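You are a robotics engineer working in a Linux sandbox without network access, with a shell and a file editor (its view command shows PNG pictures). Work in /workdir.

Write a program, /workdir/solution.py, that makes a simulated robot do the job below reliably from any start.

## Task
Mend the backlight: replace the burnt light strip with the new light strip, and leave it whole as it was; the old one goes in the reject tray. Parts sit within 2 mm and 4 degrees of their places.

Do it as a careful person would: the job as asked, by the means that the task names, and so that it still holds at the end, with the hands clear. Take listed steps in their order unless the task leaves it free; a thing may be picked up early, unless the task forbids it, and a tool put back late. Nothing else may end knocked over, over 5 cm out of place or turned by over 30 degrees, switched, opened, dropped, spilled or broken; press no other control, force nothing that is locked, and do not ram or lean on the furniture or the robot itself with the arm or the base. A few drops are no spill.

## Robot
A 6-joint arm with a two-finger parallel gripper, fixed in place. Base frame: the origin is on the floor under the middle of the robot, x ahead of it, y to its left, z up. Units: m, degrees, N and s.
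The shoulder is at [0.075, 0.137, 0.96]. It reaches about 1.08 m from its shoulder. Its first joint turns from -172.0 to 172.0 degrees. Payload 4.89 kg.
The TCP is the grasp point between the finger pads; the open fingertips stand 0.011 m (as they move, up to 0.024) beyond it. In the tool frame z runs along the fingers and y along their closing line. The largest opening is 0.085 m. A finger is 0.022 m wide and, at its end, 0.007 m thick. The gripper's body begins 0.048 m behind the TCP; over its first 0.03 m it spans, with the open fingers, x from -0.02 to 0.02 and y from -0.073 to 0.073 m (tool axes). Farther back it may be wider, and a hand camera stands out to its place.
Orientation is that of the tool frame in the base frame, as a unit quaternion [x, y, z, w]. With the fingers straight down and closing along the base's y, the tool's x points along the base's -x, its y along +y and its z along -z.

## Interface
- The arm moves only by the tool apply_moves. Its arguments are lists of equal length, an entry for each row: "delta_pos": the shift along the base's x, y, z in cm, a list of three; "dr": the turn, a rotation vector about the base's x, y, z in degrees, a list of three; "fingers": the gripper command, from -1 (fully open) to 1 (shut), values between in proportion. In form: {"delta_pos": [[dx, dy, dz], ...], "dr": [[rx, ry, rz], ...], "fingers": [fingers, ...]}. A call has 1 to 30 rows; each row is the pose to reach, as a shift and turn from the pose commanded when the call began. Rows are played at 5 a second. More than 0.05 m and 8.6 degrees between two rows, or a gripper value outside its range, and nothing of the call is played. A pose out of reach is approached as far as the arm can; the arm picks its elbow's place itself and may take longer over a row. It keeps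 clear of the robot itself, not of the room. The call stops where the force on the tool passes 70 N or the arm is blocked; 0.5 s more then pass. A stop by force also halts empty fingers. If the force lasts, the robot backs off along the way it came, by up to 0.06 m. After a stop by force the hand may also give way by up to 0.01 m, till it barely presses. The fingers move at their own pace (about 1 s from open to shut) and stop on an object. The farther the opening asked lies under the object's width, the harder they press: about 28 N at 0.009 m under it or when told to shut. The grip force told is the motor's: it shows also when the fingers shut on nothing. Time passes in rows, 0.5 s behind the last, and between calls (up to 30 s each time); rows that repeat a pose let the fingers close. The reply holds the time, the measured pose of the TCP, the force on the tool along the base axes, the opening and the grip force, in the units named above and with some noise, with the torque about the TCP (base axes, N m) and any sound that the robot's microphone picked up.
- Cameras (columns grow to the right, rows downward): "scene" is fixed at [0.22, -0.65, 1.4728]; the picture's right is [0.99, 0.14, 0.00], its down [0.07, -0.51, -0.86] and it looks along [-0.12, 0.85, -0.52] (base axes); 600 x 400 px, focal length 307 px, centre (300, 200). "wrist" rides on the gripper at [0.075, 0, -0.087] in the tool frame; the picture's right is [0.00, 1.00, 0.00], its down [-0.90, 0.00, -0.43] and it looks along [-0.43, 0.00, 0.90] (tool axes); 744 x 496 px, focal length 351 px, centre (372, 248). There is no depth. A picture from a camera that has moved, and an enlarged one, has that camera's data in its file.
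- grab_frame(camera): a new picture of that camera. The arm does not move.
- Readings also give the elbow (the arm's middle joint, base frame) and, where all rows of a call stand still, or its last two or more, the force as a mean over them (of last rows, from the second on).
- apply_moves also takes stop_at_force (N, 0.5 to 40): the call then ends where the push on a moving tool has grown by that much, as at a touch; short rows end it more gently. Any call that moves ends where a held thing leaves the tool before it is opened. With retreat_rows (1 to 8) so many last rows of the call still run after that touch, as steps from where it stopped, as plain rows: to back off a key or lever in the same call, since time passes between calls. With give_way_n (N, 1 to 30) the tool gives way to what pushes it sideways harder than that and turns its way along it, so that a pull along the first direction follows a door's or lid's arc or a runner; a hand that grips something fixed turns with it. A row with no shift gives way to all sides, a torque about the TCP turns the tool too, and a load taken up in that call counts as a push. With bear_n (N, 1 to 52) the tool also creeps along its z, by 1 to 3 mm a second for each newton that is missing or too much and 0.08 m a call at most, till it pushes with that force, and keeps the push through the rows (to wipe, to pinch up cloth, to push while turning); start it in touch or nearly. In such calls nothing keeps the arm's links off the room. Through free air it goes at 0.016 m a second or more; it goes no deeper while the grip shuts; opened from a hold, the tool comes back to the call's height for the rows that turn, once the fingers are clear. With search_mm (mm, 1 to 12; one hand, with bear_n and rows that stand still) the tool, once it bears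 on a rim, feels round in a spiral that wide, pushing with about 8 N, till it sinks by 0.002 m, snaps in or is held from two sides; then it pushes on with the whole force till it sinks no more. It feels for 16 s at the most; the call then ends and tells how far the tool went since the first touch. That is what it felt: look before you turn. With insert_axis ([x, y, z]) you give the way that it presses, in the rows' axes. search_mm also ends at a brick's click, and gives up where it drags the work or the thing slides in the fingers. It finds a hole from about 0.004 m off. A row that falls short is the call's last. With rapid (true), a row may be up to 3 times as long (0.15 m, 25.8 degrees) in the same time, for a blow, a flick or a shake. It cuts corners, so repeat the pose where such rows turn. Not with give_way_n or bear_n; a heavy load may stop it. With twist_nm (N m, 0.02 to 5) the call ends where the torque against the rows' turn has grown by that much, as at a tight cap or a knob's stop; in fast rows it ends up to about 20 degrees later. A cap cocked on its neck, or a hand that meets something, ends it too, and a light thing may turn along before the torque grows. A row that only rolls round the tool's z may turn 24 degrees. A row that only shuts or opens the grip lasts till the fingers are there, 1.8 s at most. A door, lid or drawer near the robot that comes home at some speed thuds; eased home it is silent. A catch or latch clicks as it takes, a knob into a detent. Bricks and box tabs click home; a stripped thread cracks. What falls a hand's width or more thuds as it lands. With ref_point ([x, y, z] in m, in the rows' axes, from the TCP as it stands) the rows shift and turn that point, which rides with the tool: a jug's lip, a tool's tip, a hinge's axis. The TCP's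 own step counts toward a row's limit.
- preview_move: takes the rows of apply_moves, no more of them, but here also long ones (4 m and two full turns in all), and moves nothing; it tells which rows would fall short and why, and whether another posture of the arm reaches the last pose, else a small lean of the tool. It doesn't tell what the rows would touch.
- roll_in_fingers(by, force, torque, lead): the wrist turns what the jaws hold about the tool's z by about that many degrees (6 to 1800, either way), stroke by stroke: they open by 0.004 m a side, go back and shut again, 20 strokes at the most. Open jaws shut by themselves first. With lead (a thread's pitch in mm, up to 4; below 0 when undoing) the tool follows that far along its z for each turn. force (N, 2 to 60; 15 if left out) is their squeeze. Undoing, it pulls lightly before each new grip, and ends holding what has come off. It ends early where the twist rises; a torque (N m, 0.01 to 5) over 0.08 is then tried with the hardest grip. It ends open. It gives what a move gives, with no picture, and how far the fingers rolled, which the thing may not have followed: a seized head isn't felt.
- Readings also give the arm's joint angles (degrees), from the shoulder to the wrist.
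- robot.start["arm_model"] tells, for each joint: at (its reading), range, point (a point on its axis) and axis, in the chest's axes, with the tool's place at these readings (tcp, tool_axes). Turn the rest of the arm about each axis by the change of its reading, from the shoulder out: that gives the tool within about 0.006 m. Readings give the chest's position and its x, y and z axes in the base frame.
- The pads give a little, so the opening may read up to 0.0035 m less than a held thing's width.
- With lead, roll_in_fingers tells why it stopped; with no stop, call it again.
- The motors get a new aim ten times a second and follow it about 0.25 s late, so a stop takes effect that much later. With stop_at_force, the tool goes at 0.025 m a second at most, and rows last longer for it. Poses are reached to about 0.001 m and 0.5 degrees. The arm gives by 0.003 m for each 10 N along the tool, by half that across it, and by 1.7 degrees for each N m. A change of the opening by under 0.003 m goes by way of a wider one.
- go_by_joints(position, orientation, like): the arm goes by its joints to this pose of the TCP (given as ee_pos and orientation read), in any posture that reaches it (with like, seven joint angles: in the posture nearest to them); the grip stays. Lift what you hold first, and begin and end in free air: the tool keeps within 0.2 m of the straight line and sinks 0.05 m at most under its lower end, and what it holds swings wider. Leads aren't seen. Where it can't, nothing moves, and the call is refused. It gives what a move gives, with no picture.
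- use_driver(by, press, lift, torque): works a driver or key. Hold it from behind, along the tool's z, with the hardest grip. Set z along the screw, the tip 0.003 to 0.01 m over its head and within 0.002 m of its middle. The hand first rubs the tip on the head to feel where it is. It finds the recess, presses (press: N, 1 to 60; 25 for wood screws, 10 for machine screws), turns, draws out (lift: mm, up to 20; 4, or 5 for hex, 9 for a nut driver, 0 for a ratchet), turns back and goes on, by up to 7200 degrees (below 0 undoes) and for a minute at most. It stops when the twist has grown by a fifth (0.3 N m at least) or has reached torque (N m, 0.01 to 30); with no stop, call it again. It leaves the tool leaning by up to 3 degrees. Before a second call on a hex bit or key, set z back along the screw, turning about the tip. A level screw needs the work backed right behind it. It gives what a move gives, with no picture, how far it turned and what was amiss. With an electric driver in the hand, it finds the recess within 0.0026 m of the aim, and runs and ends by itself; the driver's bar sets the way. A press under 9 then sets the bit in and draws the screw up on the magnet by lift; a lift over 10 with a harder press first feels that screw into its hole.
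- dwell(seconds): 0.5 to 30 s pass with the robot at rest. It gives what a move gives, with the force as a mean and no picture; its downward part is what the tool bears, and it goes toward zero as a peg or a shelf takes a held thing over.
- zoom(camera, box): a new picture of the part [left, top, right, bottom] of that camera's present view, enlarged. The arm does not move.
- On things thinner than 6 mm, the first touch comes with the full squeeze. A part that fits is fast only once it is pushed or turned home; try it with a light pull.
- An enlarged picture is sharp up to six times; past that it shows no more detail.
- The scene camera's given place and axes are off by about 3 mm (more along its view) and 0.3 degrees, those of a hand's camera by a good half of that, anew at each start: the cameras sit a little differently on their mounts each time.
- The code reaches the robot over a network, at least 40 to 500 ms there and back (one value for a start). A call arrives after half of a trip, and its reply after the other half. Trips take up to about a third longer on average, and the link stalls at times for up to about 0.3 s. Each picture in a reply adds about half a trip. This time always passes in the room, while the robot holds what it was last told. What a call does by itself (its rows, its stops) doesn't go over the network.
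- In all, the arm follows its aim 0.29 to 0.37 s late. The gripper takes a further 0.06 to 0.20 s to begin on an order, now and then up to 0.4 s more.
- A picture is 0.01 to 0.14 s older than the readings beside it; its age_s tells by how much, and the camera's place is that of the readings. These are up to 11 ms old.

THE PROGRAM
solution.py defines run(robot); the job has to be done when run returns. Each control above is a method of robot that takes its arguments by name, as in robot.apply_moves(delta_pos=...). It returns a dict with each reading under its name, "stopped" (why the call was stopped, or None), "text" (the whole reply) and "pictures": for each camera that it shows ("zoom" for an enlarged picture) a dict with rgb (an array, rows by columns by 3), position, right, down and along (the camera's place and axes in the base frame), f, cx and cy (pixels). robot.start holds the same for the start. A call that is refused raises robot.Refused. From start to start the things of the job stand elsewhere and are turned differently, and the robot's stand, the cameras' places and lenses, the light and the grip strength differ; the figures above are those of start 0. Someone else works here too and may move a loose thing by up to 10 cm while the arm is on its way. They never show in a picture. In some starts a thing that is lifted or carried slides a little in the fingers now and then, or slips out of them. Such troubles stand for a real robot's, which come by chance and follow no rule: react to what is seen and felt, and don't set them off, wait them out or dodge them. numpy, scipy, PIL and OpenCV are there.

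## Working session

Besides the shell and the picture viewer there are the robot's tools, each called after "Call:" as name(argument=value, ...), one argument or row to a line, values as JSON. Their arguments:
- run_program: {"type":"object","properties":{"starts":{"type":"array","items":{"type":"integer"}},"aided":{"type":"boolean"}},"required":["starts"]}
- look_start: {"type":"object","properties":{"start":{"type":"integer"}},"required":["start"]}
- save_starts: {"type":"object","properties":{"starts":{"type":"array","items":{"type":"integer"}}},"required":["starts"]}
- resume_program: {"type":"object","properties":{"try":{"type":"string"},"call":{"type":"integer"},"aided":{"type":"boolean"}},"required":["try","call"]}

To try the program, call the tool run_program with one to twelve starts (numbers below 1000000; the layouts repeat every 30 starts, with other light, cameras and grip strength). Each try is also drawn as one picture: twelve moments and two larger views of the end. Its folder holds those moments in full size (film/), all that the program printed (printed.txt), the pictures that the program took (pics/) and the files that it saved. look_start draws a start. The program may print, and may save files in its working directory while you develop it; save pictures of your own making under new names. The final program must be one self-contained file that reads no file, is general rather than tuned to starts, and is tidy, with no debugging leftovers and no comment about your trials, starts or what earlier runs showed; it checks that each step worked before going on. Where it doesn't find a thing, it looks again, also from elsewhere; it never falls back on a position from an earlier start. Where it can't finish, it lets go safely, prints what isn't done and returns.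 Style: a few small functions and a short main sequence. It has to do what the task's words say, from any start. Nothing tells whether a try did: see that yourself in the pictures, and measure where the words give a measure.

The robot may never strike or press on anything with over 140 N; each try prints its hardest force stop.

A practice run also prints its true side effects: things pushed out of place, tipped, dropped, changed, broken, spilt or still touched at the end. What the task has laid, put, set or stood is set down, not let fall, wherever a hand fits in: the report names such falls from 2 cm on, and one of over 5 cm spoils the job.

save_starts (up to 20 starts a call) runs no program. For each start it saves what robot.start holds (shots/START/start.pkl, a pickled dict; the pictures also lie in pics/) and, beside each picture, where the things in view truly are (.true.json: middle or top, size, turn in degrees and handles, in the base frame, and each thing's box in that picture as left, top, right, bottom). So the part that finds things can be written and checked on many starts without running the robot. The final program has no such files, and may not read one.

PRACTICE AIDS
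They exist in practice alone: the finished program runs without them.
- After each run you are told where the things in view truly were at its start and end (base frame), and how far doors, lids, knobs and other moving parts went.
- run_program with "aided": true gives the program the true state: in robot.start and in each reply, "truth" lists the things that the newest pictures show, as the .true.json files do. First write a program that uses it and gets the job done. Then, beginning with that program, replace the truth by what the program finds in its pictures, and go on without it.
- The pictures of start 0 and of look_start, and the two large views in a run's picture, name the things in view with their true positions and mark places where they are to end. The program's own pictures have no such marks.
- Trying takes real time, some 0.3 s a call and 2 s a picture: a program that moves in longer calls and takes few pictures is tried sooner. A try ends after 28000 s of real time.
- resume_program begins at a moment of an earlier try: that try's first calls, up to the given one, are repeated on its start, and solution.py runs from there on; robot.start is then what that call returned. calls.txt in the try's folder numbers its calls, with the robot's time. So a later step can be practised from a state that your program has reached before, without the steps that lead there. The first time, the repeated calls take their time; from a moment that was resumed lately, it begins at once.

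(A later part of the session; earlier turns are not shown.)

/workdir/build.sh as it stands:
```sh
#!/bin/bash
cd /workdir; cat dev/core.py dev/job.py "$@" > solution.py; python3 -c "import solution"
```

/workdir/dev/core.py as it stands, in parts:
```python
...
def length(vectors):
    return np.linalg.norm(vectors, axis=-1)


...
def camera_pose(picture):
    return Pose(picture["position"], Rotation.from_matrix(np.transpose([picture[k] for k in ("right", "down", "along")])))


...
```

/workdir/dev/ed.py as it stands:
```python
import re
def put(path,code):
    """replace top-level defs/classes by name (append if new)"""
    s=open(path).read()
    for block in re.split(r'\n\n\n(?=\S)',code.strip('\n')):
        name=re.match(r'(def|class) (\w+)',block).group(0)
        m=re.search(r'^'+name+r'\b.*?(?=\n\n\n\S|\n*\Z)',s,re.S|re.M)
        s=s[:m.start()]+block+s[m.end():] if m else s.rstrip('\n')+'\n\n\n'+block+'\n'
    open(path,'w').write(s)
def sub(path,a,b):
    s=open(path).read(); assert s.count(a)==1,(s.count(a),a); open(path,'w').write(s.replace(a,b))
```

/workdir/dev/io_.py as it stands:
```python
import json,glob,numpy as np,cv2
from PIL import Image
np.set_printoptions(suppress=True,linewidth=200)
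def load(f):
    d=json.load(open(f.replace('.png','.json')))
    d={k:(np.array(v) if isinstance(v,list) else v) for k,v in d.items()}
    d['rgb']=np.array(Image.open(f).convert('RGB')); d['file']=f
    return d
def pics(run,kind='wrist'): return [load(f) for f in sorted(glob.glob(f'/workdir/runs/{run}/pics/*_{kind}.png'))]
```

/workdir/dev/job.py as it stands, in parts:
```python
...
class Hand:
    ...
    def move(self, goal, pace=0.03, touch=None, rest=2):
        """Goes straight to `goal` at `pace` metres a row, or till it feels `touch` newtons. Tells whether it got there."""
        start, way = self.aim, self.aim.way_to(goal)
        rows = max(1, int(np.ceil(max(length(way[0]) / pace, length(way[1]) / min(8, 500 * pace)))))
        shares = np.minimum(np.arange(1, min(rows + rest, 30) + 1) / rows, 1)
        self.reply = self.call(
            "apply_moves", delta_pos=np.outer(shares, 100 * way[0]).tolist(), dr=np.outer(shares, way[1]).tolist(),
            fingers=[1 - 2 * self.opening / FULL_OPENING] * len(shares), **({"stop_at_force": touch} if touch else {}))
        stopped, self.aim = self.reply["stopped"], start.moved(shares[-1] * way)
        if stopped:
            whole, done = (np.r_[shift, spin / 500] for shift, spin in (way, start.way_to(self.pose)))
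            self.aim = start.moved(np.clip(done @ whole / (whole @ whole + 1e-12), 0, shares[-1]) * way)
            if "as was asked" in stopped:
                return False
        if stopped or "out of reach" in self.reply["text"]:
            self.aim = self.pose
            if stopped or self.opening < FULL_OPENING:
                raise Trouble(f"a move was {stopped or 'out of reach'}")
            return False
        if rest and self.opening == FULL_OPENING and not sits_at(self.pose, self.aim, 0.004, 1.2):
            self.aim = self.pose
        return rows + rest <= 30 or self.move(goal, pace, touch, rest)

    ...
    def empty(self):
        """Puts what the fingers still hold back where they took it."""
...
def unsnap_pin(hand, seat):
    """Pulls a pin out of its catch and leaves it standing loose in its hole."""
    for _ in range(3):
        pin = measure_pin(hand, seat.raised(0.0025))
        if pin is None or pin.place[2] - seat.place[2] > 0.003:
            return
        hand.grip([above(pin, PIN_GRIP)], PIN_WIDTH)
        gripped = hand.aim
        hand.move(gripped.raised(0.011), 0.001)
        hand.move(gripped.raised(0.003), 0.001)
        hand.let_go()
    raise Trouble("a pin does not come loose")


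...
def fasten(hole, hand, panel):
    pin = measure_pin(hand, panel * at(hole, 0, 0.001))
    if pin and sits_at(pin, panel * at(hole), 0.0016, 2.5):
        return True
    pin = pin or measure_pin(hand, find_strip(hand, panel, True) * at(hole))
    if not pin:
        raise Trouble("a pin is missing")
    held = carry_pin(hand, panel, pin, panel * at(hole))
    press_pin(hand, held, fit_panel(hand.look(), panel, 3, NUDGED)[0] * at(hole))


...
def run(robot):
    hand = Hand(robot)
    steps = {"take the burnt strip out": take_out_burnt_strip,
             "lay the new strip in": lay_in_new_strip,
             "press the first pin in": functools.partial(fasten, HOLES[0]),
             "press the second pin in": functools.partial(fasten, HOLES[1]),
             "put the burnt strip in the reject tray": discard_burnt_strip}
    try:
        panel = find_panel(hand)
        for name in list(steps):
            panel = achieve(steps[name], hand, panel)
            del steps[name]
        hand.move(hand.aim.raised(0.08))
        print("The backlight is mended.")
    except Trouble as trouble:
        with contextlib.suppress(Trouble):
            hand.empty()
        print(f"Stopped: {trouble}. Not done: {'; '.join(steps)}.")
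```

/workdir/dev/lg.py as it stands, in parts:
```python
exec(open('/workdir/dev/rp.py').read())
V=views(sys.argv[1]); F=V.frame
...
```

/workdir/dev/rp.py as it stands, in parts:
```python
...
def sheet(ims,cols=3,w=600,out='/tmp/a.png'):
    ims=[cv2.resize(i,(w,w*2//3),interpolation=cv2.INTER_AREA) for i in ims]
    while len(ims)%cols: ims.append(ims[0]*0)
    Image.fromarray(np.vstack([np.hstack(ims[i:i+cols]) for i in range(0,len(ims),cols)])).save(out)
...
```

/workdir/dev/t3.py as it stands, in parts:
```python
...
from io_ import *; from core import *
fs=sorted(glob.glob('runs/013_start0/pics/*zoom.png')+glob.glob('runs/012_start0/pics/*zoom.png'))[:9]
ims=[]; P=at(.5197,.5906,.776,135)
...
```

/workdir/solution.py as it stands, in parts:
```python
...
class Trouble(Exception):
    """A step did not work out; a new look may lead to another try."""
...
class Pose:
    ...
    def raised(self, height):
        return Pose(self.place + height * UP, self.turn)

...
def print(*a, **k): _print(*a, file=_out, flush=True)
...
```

```bash
cd /workdir && python3 - <<'E'
import sys; sys.path.insert(0,'dev')
from ed import *
J='dev/job.py'
sub(J,'''        if pin is None or pin.place[2] - seat.place[2] > 0.003:
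            return
''','''        if not pin:
            raise Trouble("a pin is missing")
        if pin.place[2] - seat.place[2] > 0.0028:
            return
''')
sub(J,'''        """Goes straight to `goal` at `pace` metres a row, or till it feels `touch` newtons. Tells whether it got there."""
''','''        """Goes straight to `goal` at `pace` metres a row, or till it feels `touch` newtons. Tells whether it got there.

        A wide open hand is only out to look, so it may fall short of a goal that is out of reach.
        """
''')
sub(J,'''        hand.move(hand.aim.raised(0.08))
        print("The backlight is mended.")
    except Trouble as trouble:
        with contextlib.suppress(Trouble):
            hand.empty()
        print(f"Stopped: {trouble}. Not done: {'; '.join(steps)}.")''','''        print("The backlight is mended.")
    except Trouble as trouble:
        print(f"Stopped: {trouble}. Not done: {'; '.join(steps)}.")
    with contextlib.suppress(Trouble):
        hand.empty()
        hand.move(hand.aim.raised(0.08))''')
E
./build.sh; wc -l solution.py; python3 -m pyflakes solution.py 2>&1 | head; awk 'length>124' solution.py | wc -l; cp solution.py dev/v2_solution.py; tail -22 solution.py
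```

```text
744 solution.py
python3.13: No module named pyflakes
0
            print(f"Looking again: {trouble}.")
    raise Trouble(f"no success in {TRIES} tries")


def run(robot):
    hand = Hand(robot)
    steps = {"take the burnt strip out": take_out_burnt_strip,
             "lay the new strip in": lay_in_new_strip,
             "press the first pin in": functools.partial(fasten, HOLES[0]),
             "press the second pin in": functools.partial(fasten, HOLES[1]),
             "put the burnt strip in the reject tray": discard_burnt_strip}
    try:
        panel = find_panel(hand)
        for name in list(steps):
            panel = achieve(steps[name], hand, panel)
            del steps[name]
        print("The backlight is mended.")
    except Trouble as trouble:
        print(f"Stopped: {trouble}. Not done: {'; '.join(steps)}.")
    with contextlib.suppress(Trouble):
        hand.empty()
        hand.move(hand.aim.raised(0.08))
```

Call:
run_program(
  starts=[128,129,130,131,132,133,134,135,136,137,138,139],
)

```text
start 128: the program ran to its end; ended at 445 s after 276 calls; force stops 0; side effects: none; picture: runs/033_start128/film.png
truly, at the start (base frame, m): light strip middle [0.477, 0.548, 0.779], turned -45.0 degrees; new light strip middle [0.339, 0.771, 0.757], turned 45.0 degrees; light strip middle [0.562, 0.633, 0.779], turned -45.0 degrees; support pin middle [0.419, 0.606, 0.783], turned -45.0 degrees; support pin middle [0.536, 0.49, 0.783], turned -45.0 degrees; support pin middle [0.578, 0.532, 0.783], turned -45.0 degrees; support pin middle [0.62, 0.575, 0.783], turned -45.0 degrees; burnt light strip middle [0.52, 0.59, 0.779], turned -45.0 degrees; reject tray top [0.735, 0.367, 0.744], turned -43.0 degrees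; green plug middle [0.741, 0.204, 0.745], turned -45.0 degrees
truly, at the end (base frame, m): light strip middle [0.477, 0.548, 0.779], turned -45.0 degrees; new light strip middle [0.519, 0.59, 0.779], turned -45.0 degrees; light strip middle [0.561, 0.632, 0.779], turned -45.0 degrees; support pin middle [0.535, 0.489, 0.783], turned -45.0 degrees; support pin middle [0.577, 0.532, 0.782], turned -45.0 degrees; support pin middle [0.62, 0.574, 0.783], turned -45.0 degrees; burnt light strip middle [0.735, 0.37, 0.749], turned 47.0 degrees; reject tray top [0.735, 0.367, 0.744], turned -43.0 degrees; reject tray middle [0.735, 0.367, 0.753], turned -43.0 degrees; green loom middle [0.824, 0.286, 0.743]; green plug middle [0.907, 0.369, 0.745], turned -45.0 degrees; yellow loom middle [0.856, 0.255, 0.743]; green plug middle [0.741, 0.204, 0.745], turned -45.0 degrees; yellow plug middle [0.938, 0.337, 0.745], turned -45.0 degrees; red loom middle [0.887, 0.223, 0.743]; yellow plug middle [0.773, 0.172, 0.745], turned -45.0 degrees
The backlight is mended.

start 129: the program ran to its end; ended at 469 s after 273 calls; force stops 0; side effects: none; picture: runs/033_start129/film.png
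truly, at the start (base frame, m): light strip middle [0.513, 0.513, 0.779], turned -45.0 degrees; new light strip middle [0.375, 0.735, 0.757], turned 45.0 degrees; light strip middle [0.597, 0.598, 0.779], turned -45.0 degrees; support pin middle [0.454, 0.571, 0.783], turned -45.0 degrees; support pin middle [0.571, 0.454, 0.783], turned -45.0 degrees; support pin middle [0.497, 0.614, 0.783], turned -45.0 degrees; support pin middle [0.613, 0.497, 0.783], turned -45.0 degrees; support pin middle [0.539, 0.656, 0.783], turned -45.0 degrees; support pin middle [0.656, 0.539, 0.783], turned -45.0 degrees; burnt light strip middle [0.555, 0.555, 0.779], turned -45.0 degrees; reject tray top [0.822, 0.403, 0.744], turned -47.0 degrees; backlight panel middle [0.555, 0.555, 0.769], turned -45.0 degrees; leaflet middle [0.718, 0.723, 0.883], turned -44.0 degrees
truly, at the end (base frame, m): light strip middle [0.513, 0.513, 0.779], turned -45.0 degrees; new light strip middle [0.555, 0.555, 0.779], turned -45.0 degrees; light strip middle [0.597, 0.598, 0.779], turned -45.0 degrees; support pin middle [0.613, 0.497, 0.782], turned -45.0 degrees; support pin middle [0.656, 0.539, 0.783], turned -45.0 degrees; burnt light strip middle [0.82, 0.405, 0.749], turned 43.0 degrees; reject tray top [0.822, 0.404, 0.744], turned -47.0 degrees; reject tray middle [0.822, 0.404, 0.753], turned -47.0 degrees; green plug middle [0.942, 0.334, 0.745], turned -45.0 degrees; green loom middle [0.859, 0.251, 0.743]; yellow plug middle [0.974, 0.302, 0.745], turned -45.0 degrees; yellow loom middle [0.891, 0.219, 0.743]; red plug middle [1.005, 0.27, 0.745], turned -45.0 degrees; red loom middle [0.923, 0.188, 0.743]; leaflet middle [0.718, 0.723, 0.883], turned -44.0 degrees; backlight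 panel middle [0.555, 0.555, 0.769], turned -45.0 degrees
The backlight is mended.

start 130: the program ran to its end; ended at 463 s after 276 calls; force stops 0; side effects: none; picture: runs/033_start130/film.png
truly, at the start (base frame, m): light strip middle [0.477, 0.477, 0.779], turned -45.0 degrees; new light strip middle [0.339, 0.7, 0.757], turned 45.0 degrees; light strip middle [0.562, 0.562, 0.779], turned -45.0 degrees; support pin middle [0.419, 0.536, 0.783], turned -45.0 degrees; support pin middle [0.536, 0.419, 0.783], turned -45.0 degrees; support pin middle [0.461, 0.578, 0.783], turned -45.0 degrees; support pin middle [0.578, 0.461, 0.783], turned -45.0 degrees; support pin middle [0.504, 0.621, 0.783], turned -45.0 degrees; support pin middle [0.62, 0.504, 0.783], turned -45.0 degrees; burnt light strip middle [0.52, 0.52, 0.779], turned -45.0 degrees; reject tray top [0.726, 0.279, 0.744], turned -49.0 degrees; backlight panel middle [0.52, 0.52, 0.769], turned -45.0 degrees
truly, at the end (base frame, m): light strip middle [0.477, 0.477, 0.779], turned -45.0 degrees; new light strip middle [0.52, 0.52, 0.779], turned -45.0 degrees; light strip middle [0.562, 0.562, 0.779], turned -45.0 degrees; support pin middle [0.578, 0.462, 0.782], turned -45.0 degrees; support pin middle [0.62, 0.504, 0.783], turned -45.0 degrees; burnt light strip middle [0.727, 0.281, 0.749], turned 40.0 degrees; reject tray top [0.727, 0.279, 0.744], turned -49.0 degrees; reject tray middle [0.727, 0.279, 0.753], turned -49.0 degrees; green loom middle [0.824, 0.216, 0.743]; green plug middle [0.906, 0.299, 0.745], turned -45.0 degrees; yellow loom middle [0.856, 0.184, 0.743]; green plug middle [0.741, 0.133, 0.745], turned -45.0 degrees; yellow plug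 middle [0.938, 0.267, 0.745], turned -45.0 degrees; yellow plug middle [0.773, 0.101, 0.745], turned -45.0 degrees; red loom middle [0.887, 0.152, 0.743]; red plug middle [0.97, 0.235, 0.745], turned -45.0 degrees
The backlight is mended.

start 131: the program ran to its end; ended at 521 s after 274 calls; force stops 0; side effects: none; picture: runs/033_start131/film.png
truly, at the start (base frame, m): light strip middle [0.548, 0.477, 0.779], turned -45.0 degrees; new light strip middle [0.41, 0.7, 0.757], turned 45.0 degrees; light strip middle [0.633, 0.562, 0.779], turned -45.0 degrees; support pin middle [0.49, 0.536, 0.783], turned -45.0 degrees; support pin middle [0.606, 0.419, 0.783], turned -45.0 degrees; support pin middle [0.532, 0.578, 0.783], turned -45.0 degrees; support pin middle [0.649, 0.461, 0.783], turned -45.0 degrees; support pin middle [0.575, 0.62, 0.783], turned -45.0 degrees; support pin middle [0.691, 0.504, 0.783], turned -45.0 degrees; burnt light strip middle [0.59, 0.52, 0.779], turned -45.0 degrees; reject tray top [0.805, 0.3, 0.744], turned -40.0 degrees; backlight panel middle [0.59, 0.52, 0.769], turned -45.0 degrees; reject tray middle [0.805, 0.3, 0.753], turned -40.0 degrees
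truly, at the end (base frame, m): light strip middle [0.548, 0.478, 0.779], turned -45.0 degrees; new light strip middle [0.591, 0.52, 0.779], turned -45.0 degrees; light strip middle [0.633, 0.562, 0.779], turned -45.0 degrees; support pin middle [0.606, 0.419, 0.783], turned -45.0 degrees; support pin middle [0.649, 0.461, 0.782], turned -46.0 degrees; support pin middle [0.691, 0.504, 0.783], turned -45.0 degrees; burnt light strip middle [0.805, 0.302, 0.749], turned 50.0 degrees; reject tray top [0.805, 0.3, 0.744], turned -40.0 degrees; reject tray middle [0.805, 0.3, 0.753], turned -40.0 degrees; green loom middle [0.895, 0.215, 0.743]; green plug middle [0.977, 0.298, 0.745], turned -45.0 degrees; yellow loom middle [0.926, 0.184, 0.743]; green plug middle [0.812, 0.133, 0.745], turned -45.0 degrees; yellow plug middle [1.009, 0.267, 0.745], turned -45.0 degrees; red loom middle [0.958, 0.152, 0.743]; yellow plug middle [0.844, 0.101, 0.745], turned -45.0 degrees
The backlight is mended.

start 132: the program ran to its end; ended at 460 s after 271 calls; force stops 0; side effects: none; picture: runs/033_start132/film.png
truly, at the start (base frame, m): light strip middle [0.442, 0.442, 0.779], turned -45.0 degrees; new light strip middle [0.304, 0.665, 0.757], turned 45.0 degrees; light strip middle [0.527, 0.527, 0.779], turned -45.0 degrees; support pin middle [0.384, 0.5, 0.783], turned -45.0 degrees; support pin middle [0.5, 0.384, 0.783], turned -45.0 degrees; support pin middle [0.426, 0.543, 0.783], turned -45.0 degrees; support pin middle [0.543, 0.426, 0.783], turned -45.0 degrees; support pin middle [0.468, 0.585, 0.783], turned -45.0 degrees; support pin middle [0.585, 0.468, 0.783], turned -45.0 degrees; burnt light strip middle [0.484, 0.484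, 0.779], turned -45.0 degrees; reject tray top [0.707, 0.251, 0.744], turned -50.0 degrees; backlight panel middle [0.484, 0.484, 0.769], turned -45.0 degrees
truly, at the end (base frame, m): light strip middle [0.442, 0.442, 0.779], turned -45.0 degrees; new light strip middle [0.484, 0.484, 0.779], turned -45.0 degrees; light strip middle [0.527, 0.527, 0.779], turned -45.0 degrees; support pin middle [0.543, 0.426, 0.782], turned -44.0 degrees; support pin middle [0.585, 0.468, 0.783], turned -45.0 degrees; burnt light strip middle [0.706, 0.254, 0.749], turned 40.0 degrees; reject tray top [0.707, 0.251, 0.744], turned -50.0 degrees; reject tray middle [0.707, 0.251, 0.753], turned -50.0 degrees; green loom middle [0.789, 0.18, 0.743]; green plug middle [0.871, 0.263, 0.745], turned -45.0 degrees; yellow loom middle [0.82, 0.148, 0.743]; green plug middle [0.706, 0.098, 0.745], turned -45.0 degrees; yellow plug middle [0.903, 0.231, 0.745], turned -45.0 degrees; red loom middle [0.852, 0.117, 0.743]; yellow plug middle [0.738, 0.066, 0.745], turned -45.0 degrees; red plug middle [0.935, 0.199, 0.745], turned -45.0 degrees
The backlight is mended.

start 133: the program ran to its end; ended at 486 s after 272 calls; force stops 0; side effects: none; picture: runs/033_start133/film.png
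truly, at the start (base frame, m): light strip middle [0.407, 0.407, 0.779], turned -45.0 degrees; new light strip middle [0.269, 0.629, 0.757], turned 45.0 degrees; light strip middle [0.491, 0.492, 0.779], turned -45.0 degrees; support pin middle [0.348, 0.465, 0.783], turned -45.0 degrees; support pin middle [0.465, 0.348, 0.783], turned -45.0 degrees; support pin middle [0.391, 0.507, 0.783], turned -45.0 degrees; support pin middle [0.507, 0.391, 0.783], turned -45.0 degrees; support pin middle [0.55, 0.433, 0.783], turned -45.0 degrees; burnt light strip middle [0.449, 0.449, 0.779], turned -45.0 degrees; reject tray top [0.653, 0.254, 0.744], turned -52.0 degrees; backlight panel middle [0.449, 0.449, 0.769], turned -45.0 degrees
truly, at the end (base frame, m): light strip middle [0.407, 0.407, 0.779], turned -45.0 degrees; new light strip middle [0.449, 0.449, 0.779], turned -45.0 degrees; light strip middle [0.491, 0.492, 0.779], turned -45.0 degrees; support pin middle [0.507, 0.391, 0.782], turned -45.0 degrees; support pin middle [0.55, 0.433, 0.783], turned -45.0 degrees; burnt light strip middle [0.654, 0.255, 0.749], turned 37.0 degrees; reject tray top [0.653, 0.254, 0.744], turned -52.0 degrees; reject tray middle [0.653, 0.254, 0.753], turned -52.0 degrees; green loom middle [0.753, 0.145, 0.743]; green plug middle [0.836, 0.228, 0.745], turned -45.0 degrees; yellow loom middle [0.785, 0.113, 0.743]; yellow plug middle [0.868, 0.196, 0.745], turned -45.0 degrees; green plug middle [0.67, 0.062, 0.745], turned -45.0 degrees; red loom middle [0.817, 0.081, 0.743]; yellow plug middle [0.702, 0.031, 0.745], turned -45.0 degrees; red plug middle [0.899, 0.164, 0.745], turned -45.0 degrees
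The backlight is mended.

start 134: the program ran to its end; ended at 522 s after 272 calls; force stops 0; side effects: none; picture: runs/033_start134/film.png
truly, at the start (base frame, m): light strip middle [0.548, 0.477, 0.779], turned -45.0 degrees; new light strip middle [0.41, 0.7, 0.757], turned 45.0 degrees; light strip middle [0.633, 0.562, 0.779], turned -45.0 degrees; support pin middle [0.49, 0.536, 0.783], turned -45.0 degrees; support pin middle [0.606, 0.419, 0.783], turned -45.0 degrees; support pin middle [0.532, 0.578, 0.783], turned -45.0 degrees; support pin middle [0.575, 0.62, 0.783], turned -45.0 degrees; burnt light strip middle [0.59, 0.52, 0.779], turned -45.0 degrees; reject tray top [0.815, 0.311, 0.744], turned -56.0 degrees
truly, at the end (base frame, m): light strip middle [0.548, 0.477, 0.779], turned -45.0 degrees; new light strip middle [0.591, 0.52, 0.779], turned -45.0 degrees; light strip middle [0.633, 0.562, 0.779], turned -45.0 degrees; support pin middle [0.649, 0.461, 0.782], turned -43.0 degrees; support pin middle [0.691, 0.504, 0.783], turned -45.0 degrees; burnt light strip middle [0.815, 0.314, 0.749], turned 34.0 degrees; reject tray top [0.815, 0.311, 0.744], turned -56.0 degrees; reject tray middle [0.815, 0.311, 0.753], turned -56.0 degrees; green loom middle [0.895, 0.215, 0.743]; green plug middle [0.977, 0.298, 0.745], turned -45.0 degrees; yellow loom middle [0.926, 0.184, 0.743]; yellow plug middle [1.009, 0.267, 0.745], turned -45.0 degrees; green plug middle [0.812, 0.133, 0.745], turned -45.0 degrees; red loom middle [0.958, 0.152, 0.743]; red plug middle [1.041, 0.235, 0.745], turned -45.0 degrees; yellow plug middle [0.844, 0.101, 0.745], turned -45.0 degrees
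The backlight is mended.

start 135: the program ran to its end; ended at 510 s after 275 calls; force stops 0; side effects: none; picture: runs/033_start135/film.png
truly, at the start (base frame, m): light strip middle [0.442, 0.442, 0.779], turned -45.0 degrees; new light strip middle [0.304, 0.665, 0.757], turned 45.0 degrees; light strip middle [0.527, 0.527, 0.779], turned -45.0 degrees; support pin middle [0.384, 0.5, 0.783], turned -45.0 degrees; support pin middle [0.5, 0.384, 0.783], turned -45.0 degrees; support pin middle [0.426, 0.543, 0.783], turned -45.0 degrees; support pin middle [0.543, 0.426, 0.783], turned -45.0 degrees; support pin middle [0.468, 0.585, 0.783], turned -45.0 degrees; support pin middle [0.585, 0.469, 0.783], turned -45.0 degrees; burnt light strip middle [0.484, 0.484, 0.779], turned -45.0 degrees; reject tray top [0.734, 0.281, 0.744], turned -39.0 degrees; backlight panel middle [0.484, 0.484, 0.769], turned -45.0 degrees; leaflet middle [0.627, 0.67, 0.883], turned -44.0 degrees
truly, at the end (base frame, m): light strip middle [0.442, 0.442, 0.779], turned -45.0 degrees; new light strip middle [0.484, 0.485, 0.779], turned -45.0 degrees; light strip middle [0.526, 0.527, 0.779], turned -45.0 degrees; support pin middle [0.542, 0.426, 0.782], turned -45.0 degrees; support pin middle [0.585, 0.469, 0.783], turned -45.0 degrees; burnt light strip middle [0.732, 0.283, 0.749], turned 51.0 degrees; reject tray top [0.734, 0.281, 0.744], turned -39.0 degrees; reject tray middle [0.734, 0.281, 0.753], turned -39.0 degrees; green plug middle [0.871, 0.263, 0.745], turned -45.0 degrees; green loom middle [0.789, 0.18, 0.743]; yellow plug middle [0.903, 0.231, 0.745], turned -45.0 degrees; yellow loom middle [0.82, 0.149, 0.743]; green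 plug middle [0.706, 0.098, 0.745], turned -45.0 degrees; red plug middle [0.935, 0.2, 0.745], turned -45.0 degrees; red loom middle [0.852, 0.117, 0.743]; yellow plug middle [0.737, 0.066, 0.745], turned -45.0 degrees
The backlight is mended.

start 136: the program ran to its end; ended at 447 s after 265 calls; force stops 0; side effects: none; picture: runs/033_start136/film.png
truly, at the start (base frame, m): light strip middle [0.477, 0.548, 0.779], turned -45.0 degrees; new light strip middle [0.339, 0.771, 0.757], turned 45.0 degrees; light strip middle [0.562, 0.633, 0.779], turned -45.0 degrees; support pin middle [0.419, 0.606, 0.783], turned -45.0 degrees; support pin middle [0.536, 0.49, 0.783], turned -45.0 degrees; support pin middle [0.461, 0.649, 0.783], turned -45.0 degrees; support pin middle [0.578, 0.532, 0.783], turned -45.0 degrees; support pin middle [0.504, 0.691, 0.783], turned -45.0 degrees; support pin middle [0.62, 0.575, 0.783], turned -45.0 degrees; burnt light strip middle [0.52, 0.59, 0.779], turned -45.0 degrees; reject tray top [0.771, 0.396, 0.744], turned -34.0 degrees; green plug middle [0.741, 0.204, 0.745], turned -45.0 degrees; backlight panel middle [0.52, 0.59, 0.769], turned -45.0 degrees; reject tray middle [0.771, 0.396, 0.753], turned -34.0 degrees; yellow plug middle [0.773, 0.172, 0.745], turned -45.0 degrees
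truly, at the end (base frame, m): light strip middle [0.477, 0.548, 0.779], turned -45.0 degrees; new light strip middle [0.52, 0.591, 0.779], turned -45.0 degrees; light strip middle [0.562, 0.633, 0.779], turned -45.0 degrees; support pin middle [0.419, 0.606, 0.783], turned -45.0 degrees; support pin middle [0.578, 0.532, 0.782], turned -44.0 degrees; support pin middle [0.621, 0.575, 0.783], turned -45.0 degrees; burnt light strip middle [0.77, 0.398, 0.749], turned 56.0 degrees; reject tray top [0.772, 0.396, 0.744], turned -34.0 degrees; reject tray middle [0.772, 0.396, 0.753], turned -34.0 degrees; green plug middle [0.907, 0.369, 0.745], turned -45.0 degrees; green loom middle [0.824, 0.286, 0.743]; yellow plug middle [0.938, 0.337, 0.745], turned -45.0 degrees; yellow loom middle [0.856, 0.255, 0.743]; red plug middle [0.97, 0.305, 0.745], turned -45.0 degrees; red loom middle [0.887, 0.223, 0.743]; backlight panel middle [0.52, 0.591, 0.769], turned -45.0 degrees
The backlight is mended.

start 137: the program ran to its end; ended at 532 s after 268 calls; force stops 0; side effects: none; picture: runs/033_start137/film.png
truly, at the start (base frame, m): light strip middle [0.548, 0.477, 0.779], turned -45.0 degrees; new light strip middle [0.41, 0.7, 0.757], turned 45.0 degrees; light strip middle [0.633, 0.562, 0.779], turned -45.0 degrees; support pin middle [0.606, 0.419, 0.783], turned -45.0 degrees; support pin middle [0.649, 0.462, 0.783], turned -45.0 degrees; support pin middle [0.691, 0.504, 0.783], turned -45.0 degrees; burnt light strip middle [0.59, 0.52, 0.779], turned -45.0 degrees; reject tray top [0.831, 0.375, 0.744], turned -42.0 degrees; green plug middle [0.812, 0.133, 0.745], turned -45.0 degrees; yellow plug middle [0.844, 0.101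, 0.745], turned -45.0 degrees
truly, at the end (base frame, m): light strip middle [0.548, 0.477, 0.779], turned -45.0 degrees; new light strip middle [0.59, 0.519, 0.779], turned -45.0 degrees; light strip middle [0.633, 0.562, 0.779], turned -45.0 degrees; support pin middle [0.649, 0.462, 0.782], turned -45.0 degrees; support pin middle [0.691, 0.504, 0.783], turned -45.0 degrees; burnt light strip middle [0.831, 0.376, 0.749], turned 48.0 degrees; reject tray top [0.831, 0.375, 0.744], turned -42.0 degrees; reject tray middle [0.831, 0.375, 0.753], turned -42.0 degrees; green plug middle [0.977, 0.299, 0.745], turned -45.0 degrees; green loom middle [0.895, 0.216, 0.743]; yellow plug middle [1.009, 0.267, 0.745], turned -45.0 degrees; yellow loom middle [0.926, 0.184, 0.743]; red plug middle [1.041, 0.235, 0.745], turned -45.0 degrees; leaflet middle [0.743, 0.689, 0.883], turned -47.0 degrees; green plug middle [0.812, 0.133, 0.745], turned -45.0 degrees; red loom middle [0.958, 0.152, 0.743]
The backlight is mended.

start 138: the program ran to its end; ended at 446 s after 268 calls; force stops 0; side effects: none; picture: runs/033_start138/film.png
truly, at the start (base frame, m): light strip middle [0.477, 0.407, 0.779], turned -45.0 degrees; new light strip middle [0.339, 0.629, 0.757], turned 45.0 degrees; light strip middle [0.562, 0.492, 0.779], turned -45.0 degrees; support pin middle [0.419, 0.465, 0.783], turned -45.0 degrees; support pin middle [0.536, 0.348, 0.783], turned -45.0 degrees; support pin middle [0.461, 0.507, 0.783], turned -45.0 degrees; support pin middle [0.578, 0.391, 0.783], turned -45.0 degrees; support pin middle [0.504, 0.55, 0.783], turned -45.0 degrees; support pin middle [0.62, 0.433, 0.783], turned -45.0 degrees; burnt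 light strip middle [0.52, 0.449, 0.779], turned -45.0 degrees; reject tray top [0.772, 0.297, 0.744], turned -44.0 degrees; backlight panel middle [0.52, 0.449, 0.769], turned -45.0 degrees; leaflet middle [0.685, 0.614, 0.883], turned -45.0 degrees
truly, at the end (base frame, m): light strip middle [0.477, 0.407, 0.779], turned -45.0 degrees; new light strip middle [0.52, 0.449, 0.779], turned -45.0 degrees; light strip middle [0.562, 0.492, 0.779], turned -45.0 degrees; support pin middle [0.578, 0.391, 0.782], turned -45.0 degrees; support pin middle [0.621, 0.434, 0.783], turned -45.0 degrees; burnt light strip middle [0.773, 0.299, 0.749], turned 46.0 degrees; reject tray top [0.772, 0.297, 0.744], turned -44.0 degrees; reject tray middle [0.772, 0.297, 0.753], turned -44.0 degrees; green plug middle [0.906, 0.228, 0.745], turned -45.0 degrees; green loom middle [0.824, 0.145, 0.743]; yellow plug middle [0.938, 0.196, 0.745], turned -45.0 degrees; yellow loom middle [0.856, 0.113, 0.743]; red plug middle [0.97, 0.164, 0.745], turned -45.0 degrees; red loom middle [0.887, 0.081, 0.743]; green plug middle [0.741, 0.062, 0.745], turned -45.0 degrees; leaflet middle [0.685, 0.614, 0.883], turned -45.0 degrees
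The backlight is mended.

start 139: the program ran to its end; ended at 558 s after 282 calls; force stops 0; side effects: none; picture: runs/033_start139/film.png
truly, at the start (base frame, m): light strip middle [0.406, 0.477, 0.779], turned -45.0 degrees; new light strip middle [0.269, 0.7, 0.757], turned 45.0 degrees; light strip middle [0.491, 0.562, 0.779], turned -45.0 degrees; support pin middle [0.348, 0.536, 0.783], turned -45.0 degrees; support pin middle [0.465, 0.419, 0.783], turned -45.0 degrees; support pin middle [0.391, 0.578, 0.783], turned -45.0 degrees; support pin middle [0.507, 0.461, 0.783], turned -45.0 degrees; support pin middle [0.433, 0.621, 0.783], turned -45.0 degrees; support pin middle [0.55, 0.504, 0.783], turned -45.0 degrees; burnt light strip middle [0.449, 0.52, 0.779], turned -45.0 degrees; reject tray top [0.678, 0.339, 0.744], turned -49.0 degrees; backlight panel middle [0.449, 0.52, 0.769], turned -45.0 degrees; leaflet middle [0.612, 0.682, 0.883], turned -45.0 degrees; reject tray middle [0.678, 0.339, 0.753], turned -49.0 degrees
truly, at the end (base frame, m): light strip middle [0.406, 0.477, 0.779], turned -45.0 degrees; new light strip middle [0.449, 0.519, 0.779], turned -45.0 degrees; light strip middle [0.491, 0.562, 0.779], turned -45.0 degrees; support pin middle [0.507, 0.461, 0.782], turned -45.0 degrees; support pin middle [0.55, 0.504, 0.783], turned -45.0 degrees; burnt light strip middle [0.679, 0.34, 0.749], turned 42.0 degrees; reject tray top [0.678, 0.339, 0.744], turned -49.0 degrees; reject tray middle [0.678, 0.339, 0.753], turned -49.0 degrees; green plug middle [0.836, 0.299, 0.745], turned -45.0 degrees; green loom middle [0.753, 0.216, 0.743]; yellow plug middle [0.868, 0.267, 0.745], turned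 -45.0 degrees; yellow loom middle [0.785, 0.184, 0.743]; green plug middle [0.67, 0.133, 0.745], turned -45.0 degrees; red plug middle [0.899, 0.235, 0.745], turned -45.0 degrees; red loom middle [0.817, 0.152, 0.743]; yellow plug middle [0.702, 0.101, 0.745], turned -45.0 degrees
The backlight is mended.
```

```bash
cd /workdir && for r in $(ls -dv runs/033_*); do echo "$r: $(cat $r/printed.txt | tr '\n' ' ' | cut -c1-250)"; done
```

```text
runs/033_start128: The backlight is mended. 
runs/033_start129: The backlight is mended. 
runs/033_start130: The backlight is mended. 
runs/033_start131: The backlight is mended. 
runs/033_start132: The backlight is mended. 
runs/033_start133: The backlight is mended. 
runs/033_start134: The backlight is mended. 
runs/033_start135: The backlight is mended. 
runs/033_start136: The backlight is mended. 
runs/033_start137: The backlight is mended. 
runs/033_start138: The backlight is mended. 
runs/033_start139: The backlight is mended. 
```

```bash
cd /workdir && cat > dev/pins.py <<'E'
exec(open('/workdir/dev/rp.py').read())
ims=[]
for r in sorted(glob.glob(f'/workdir/runs/{sys.argv[1]}_*')):
    fs=sorted(glob.glob(r+'/pics/*zoom.png'),key=lambda f:int(f.split('/')[-1].split('_')[0]))
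    P=[np.array(json.load(open(f[:-4]+'.json'))['position']) for f in fs]
    other=[f for f,p in zip(fs,P) if abs(length(p-P[-1])-0.165)<0.006 and abs(p[2]-P[-1][2])<0.004][-1]
    for f in (other,fs[-1]):
        im=np.array(Image.open(f).convert('RGB')); cv2.putText(im,r.split('start')[1],(10,60),0,2,(255,255,0),4); ims.append(im)
sheet(ims,6,250)
E
python3 dev/pins.py 033
```

```text
(no output)
```

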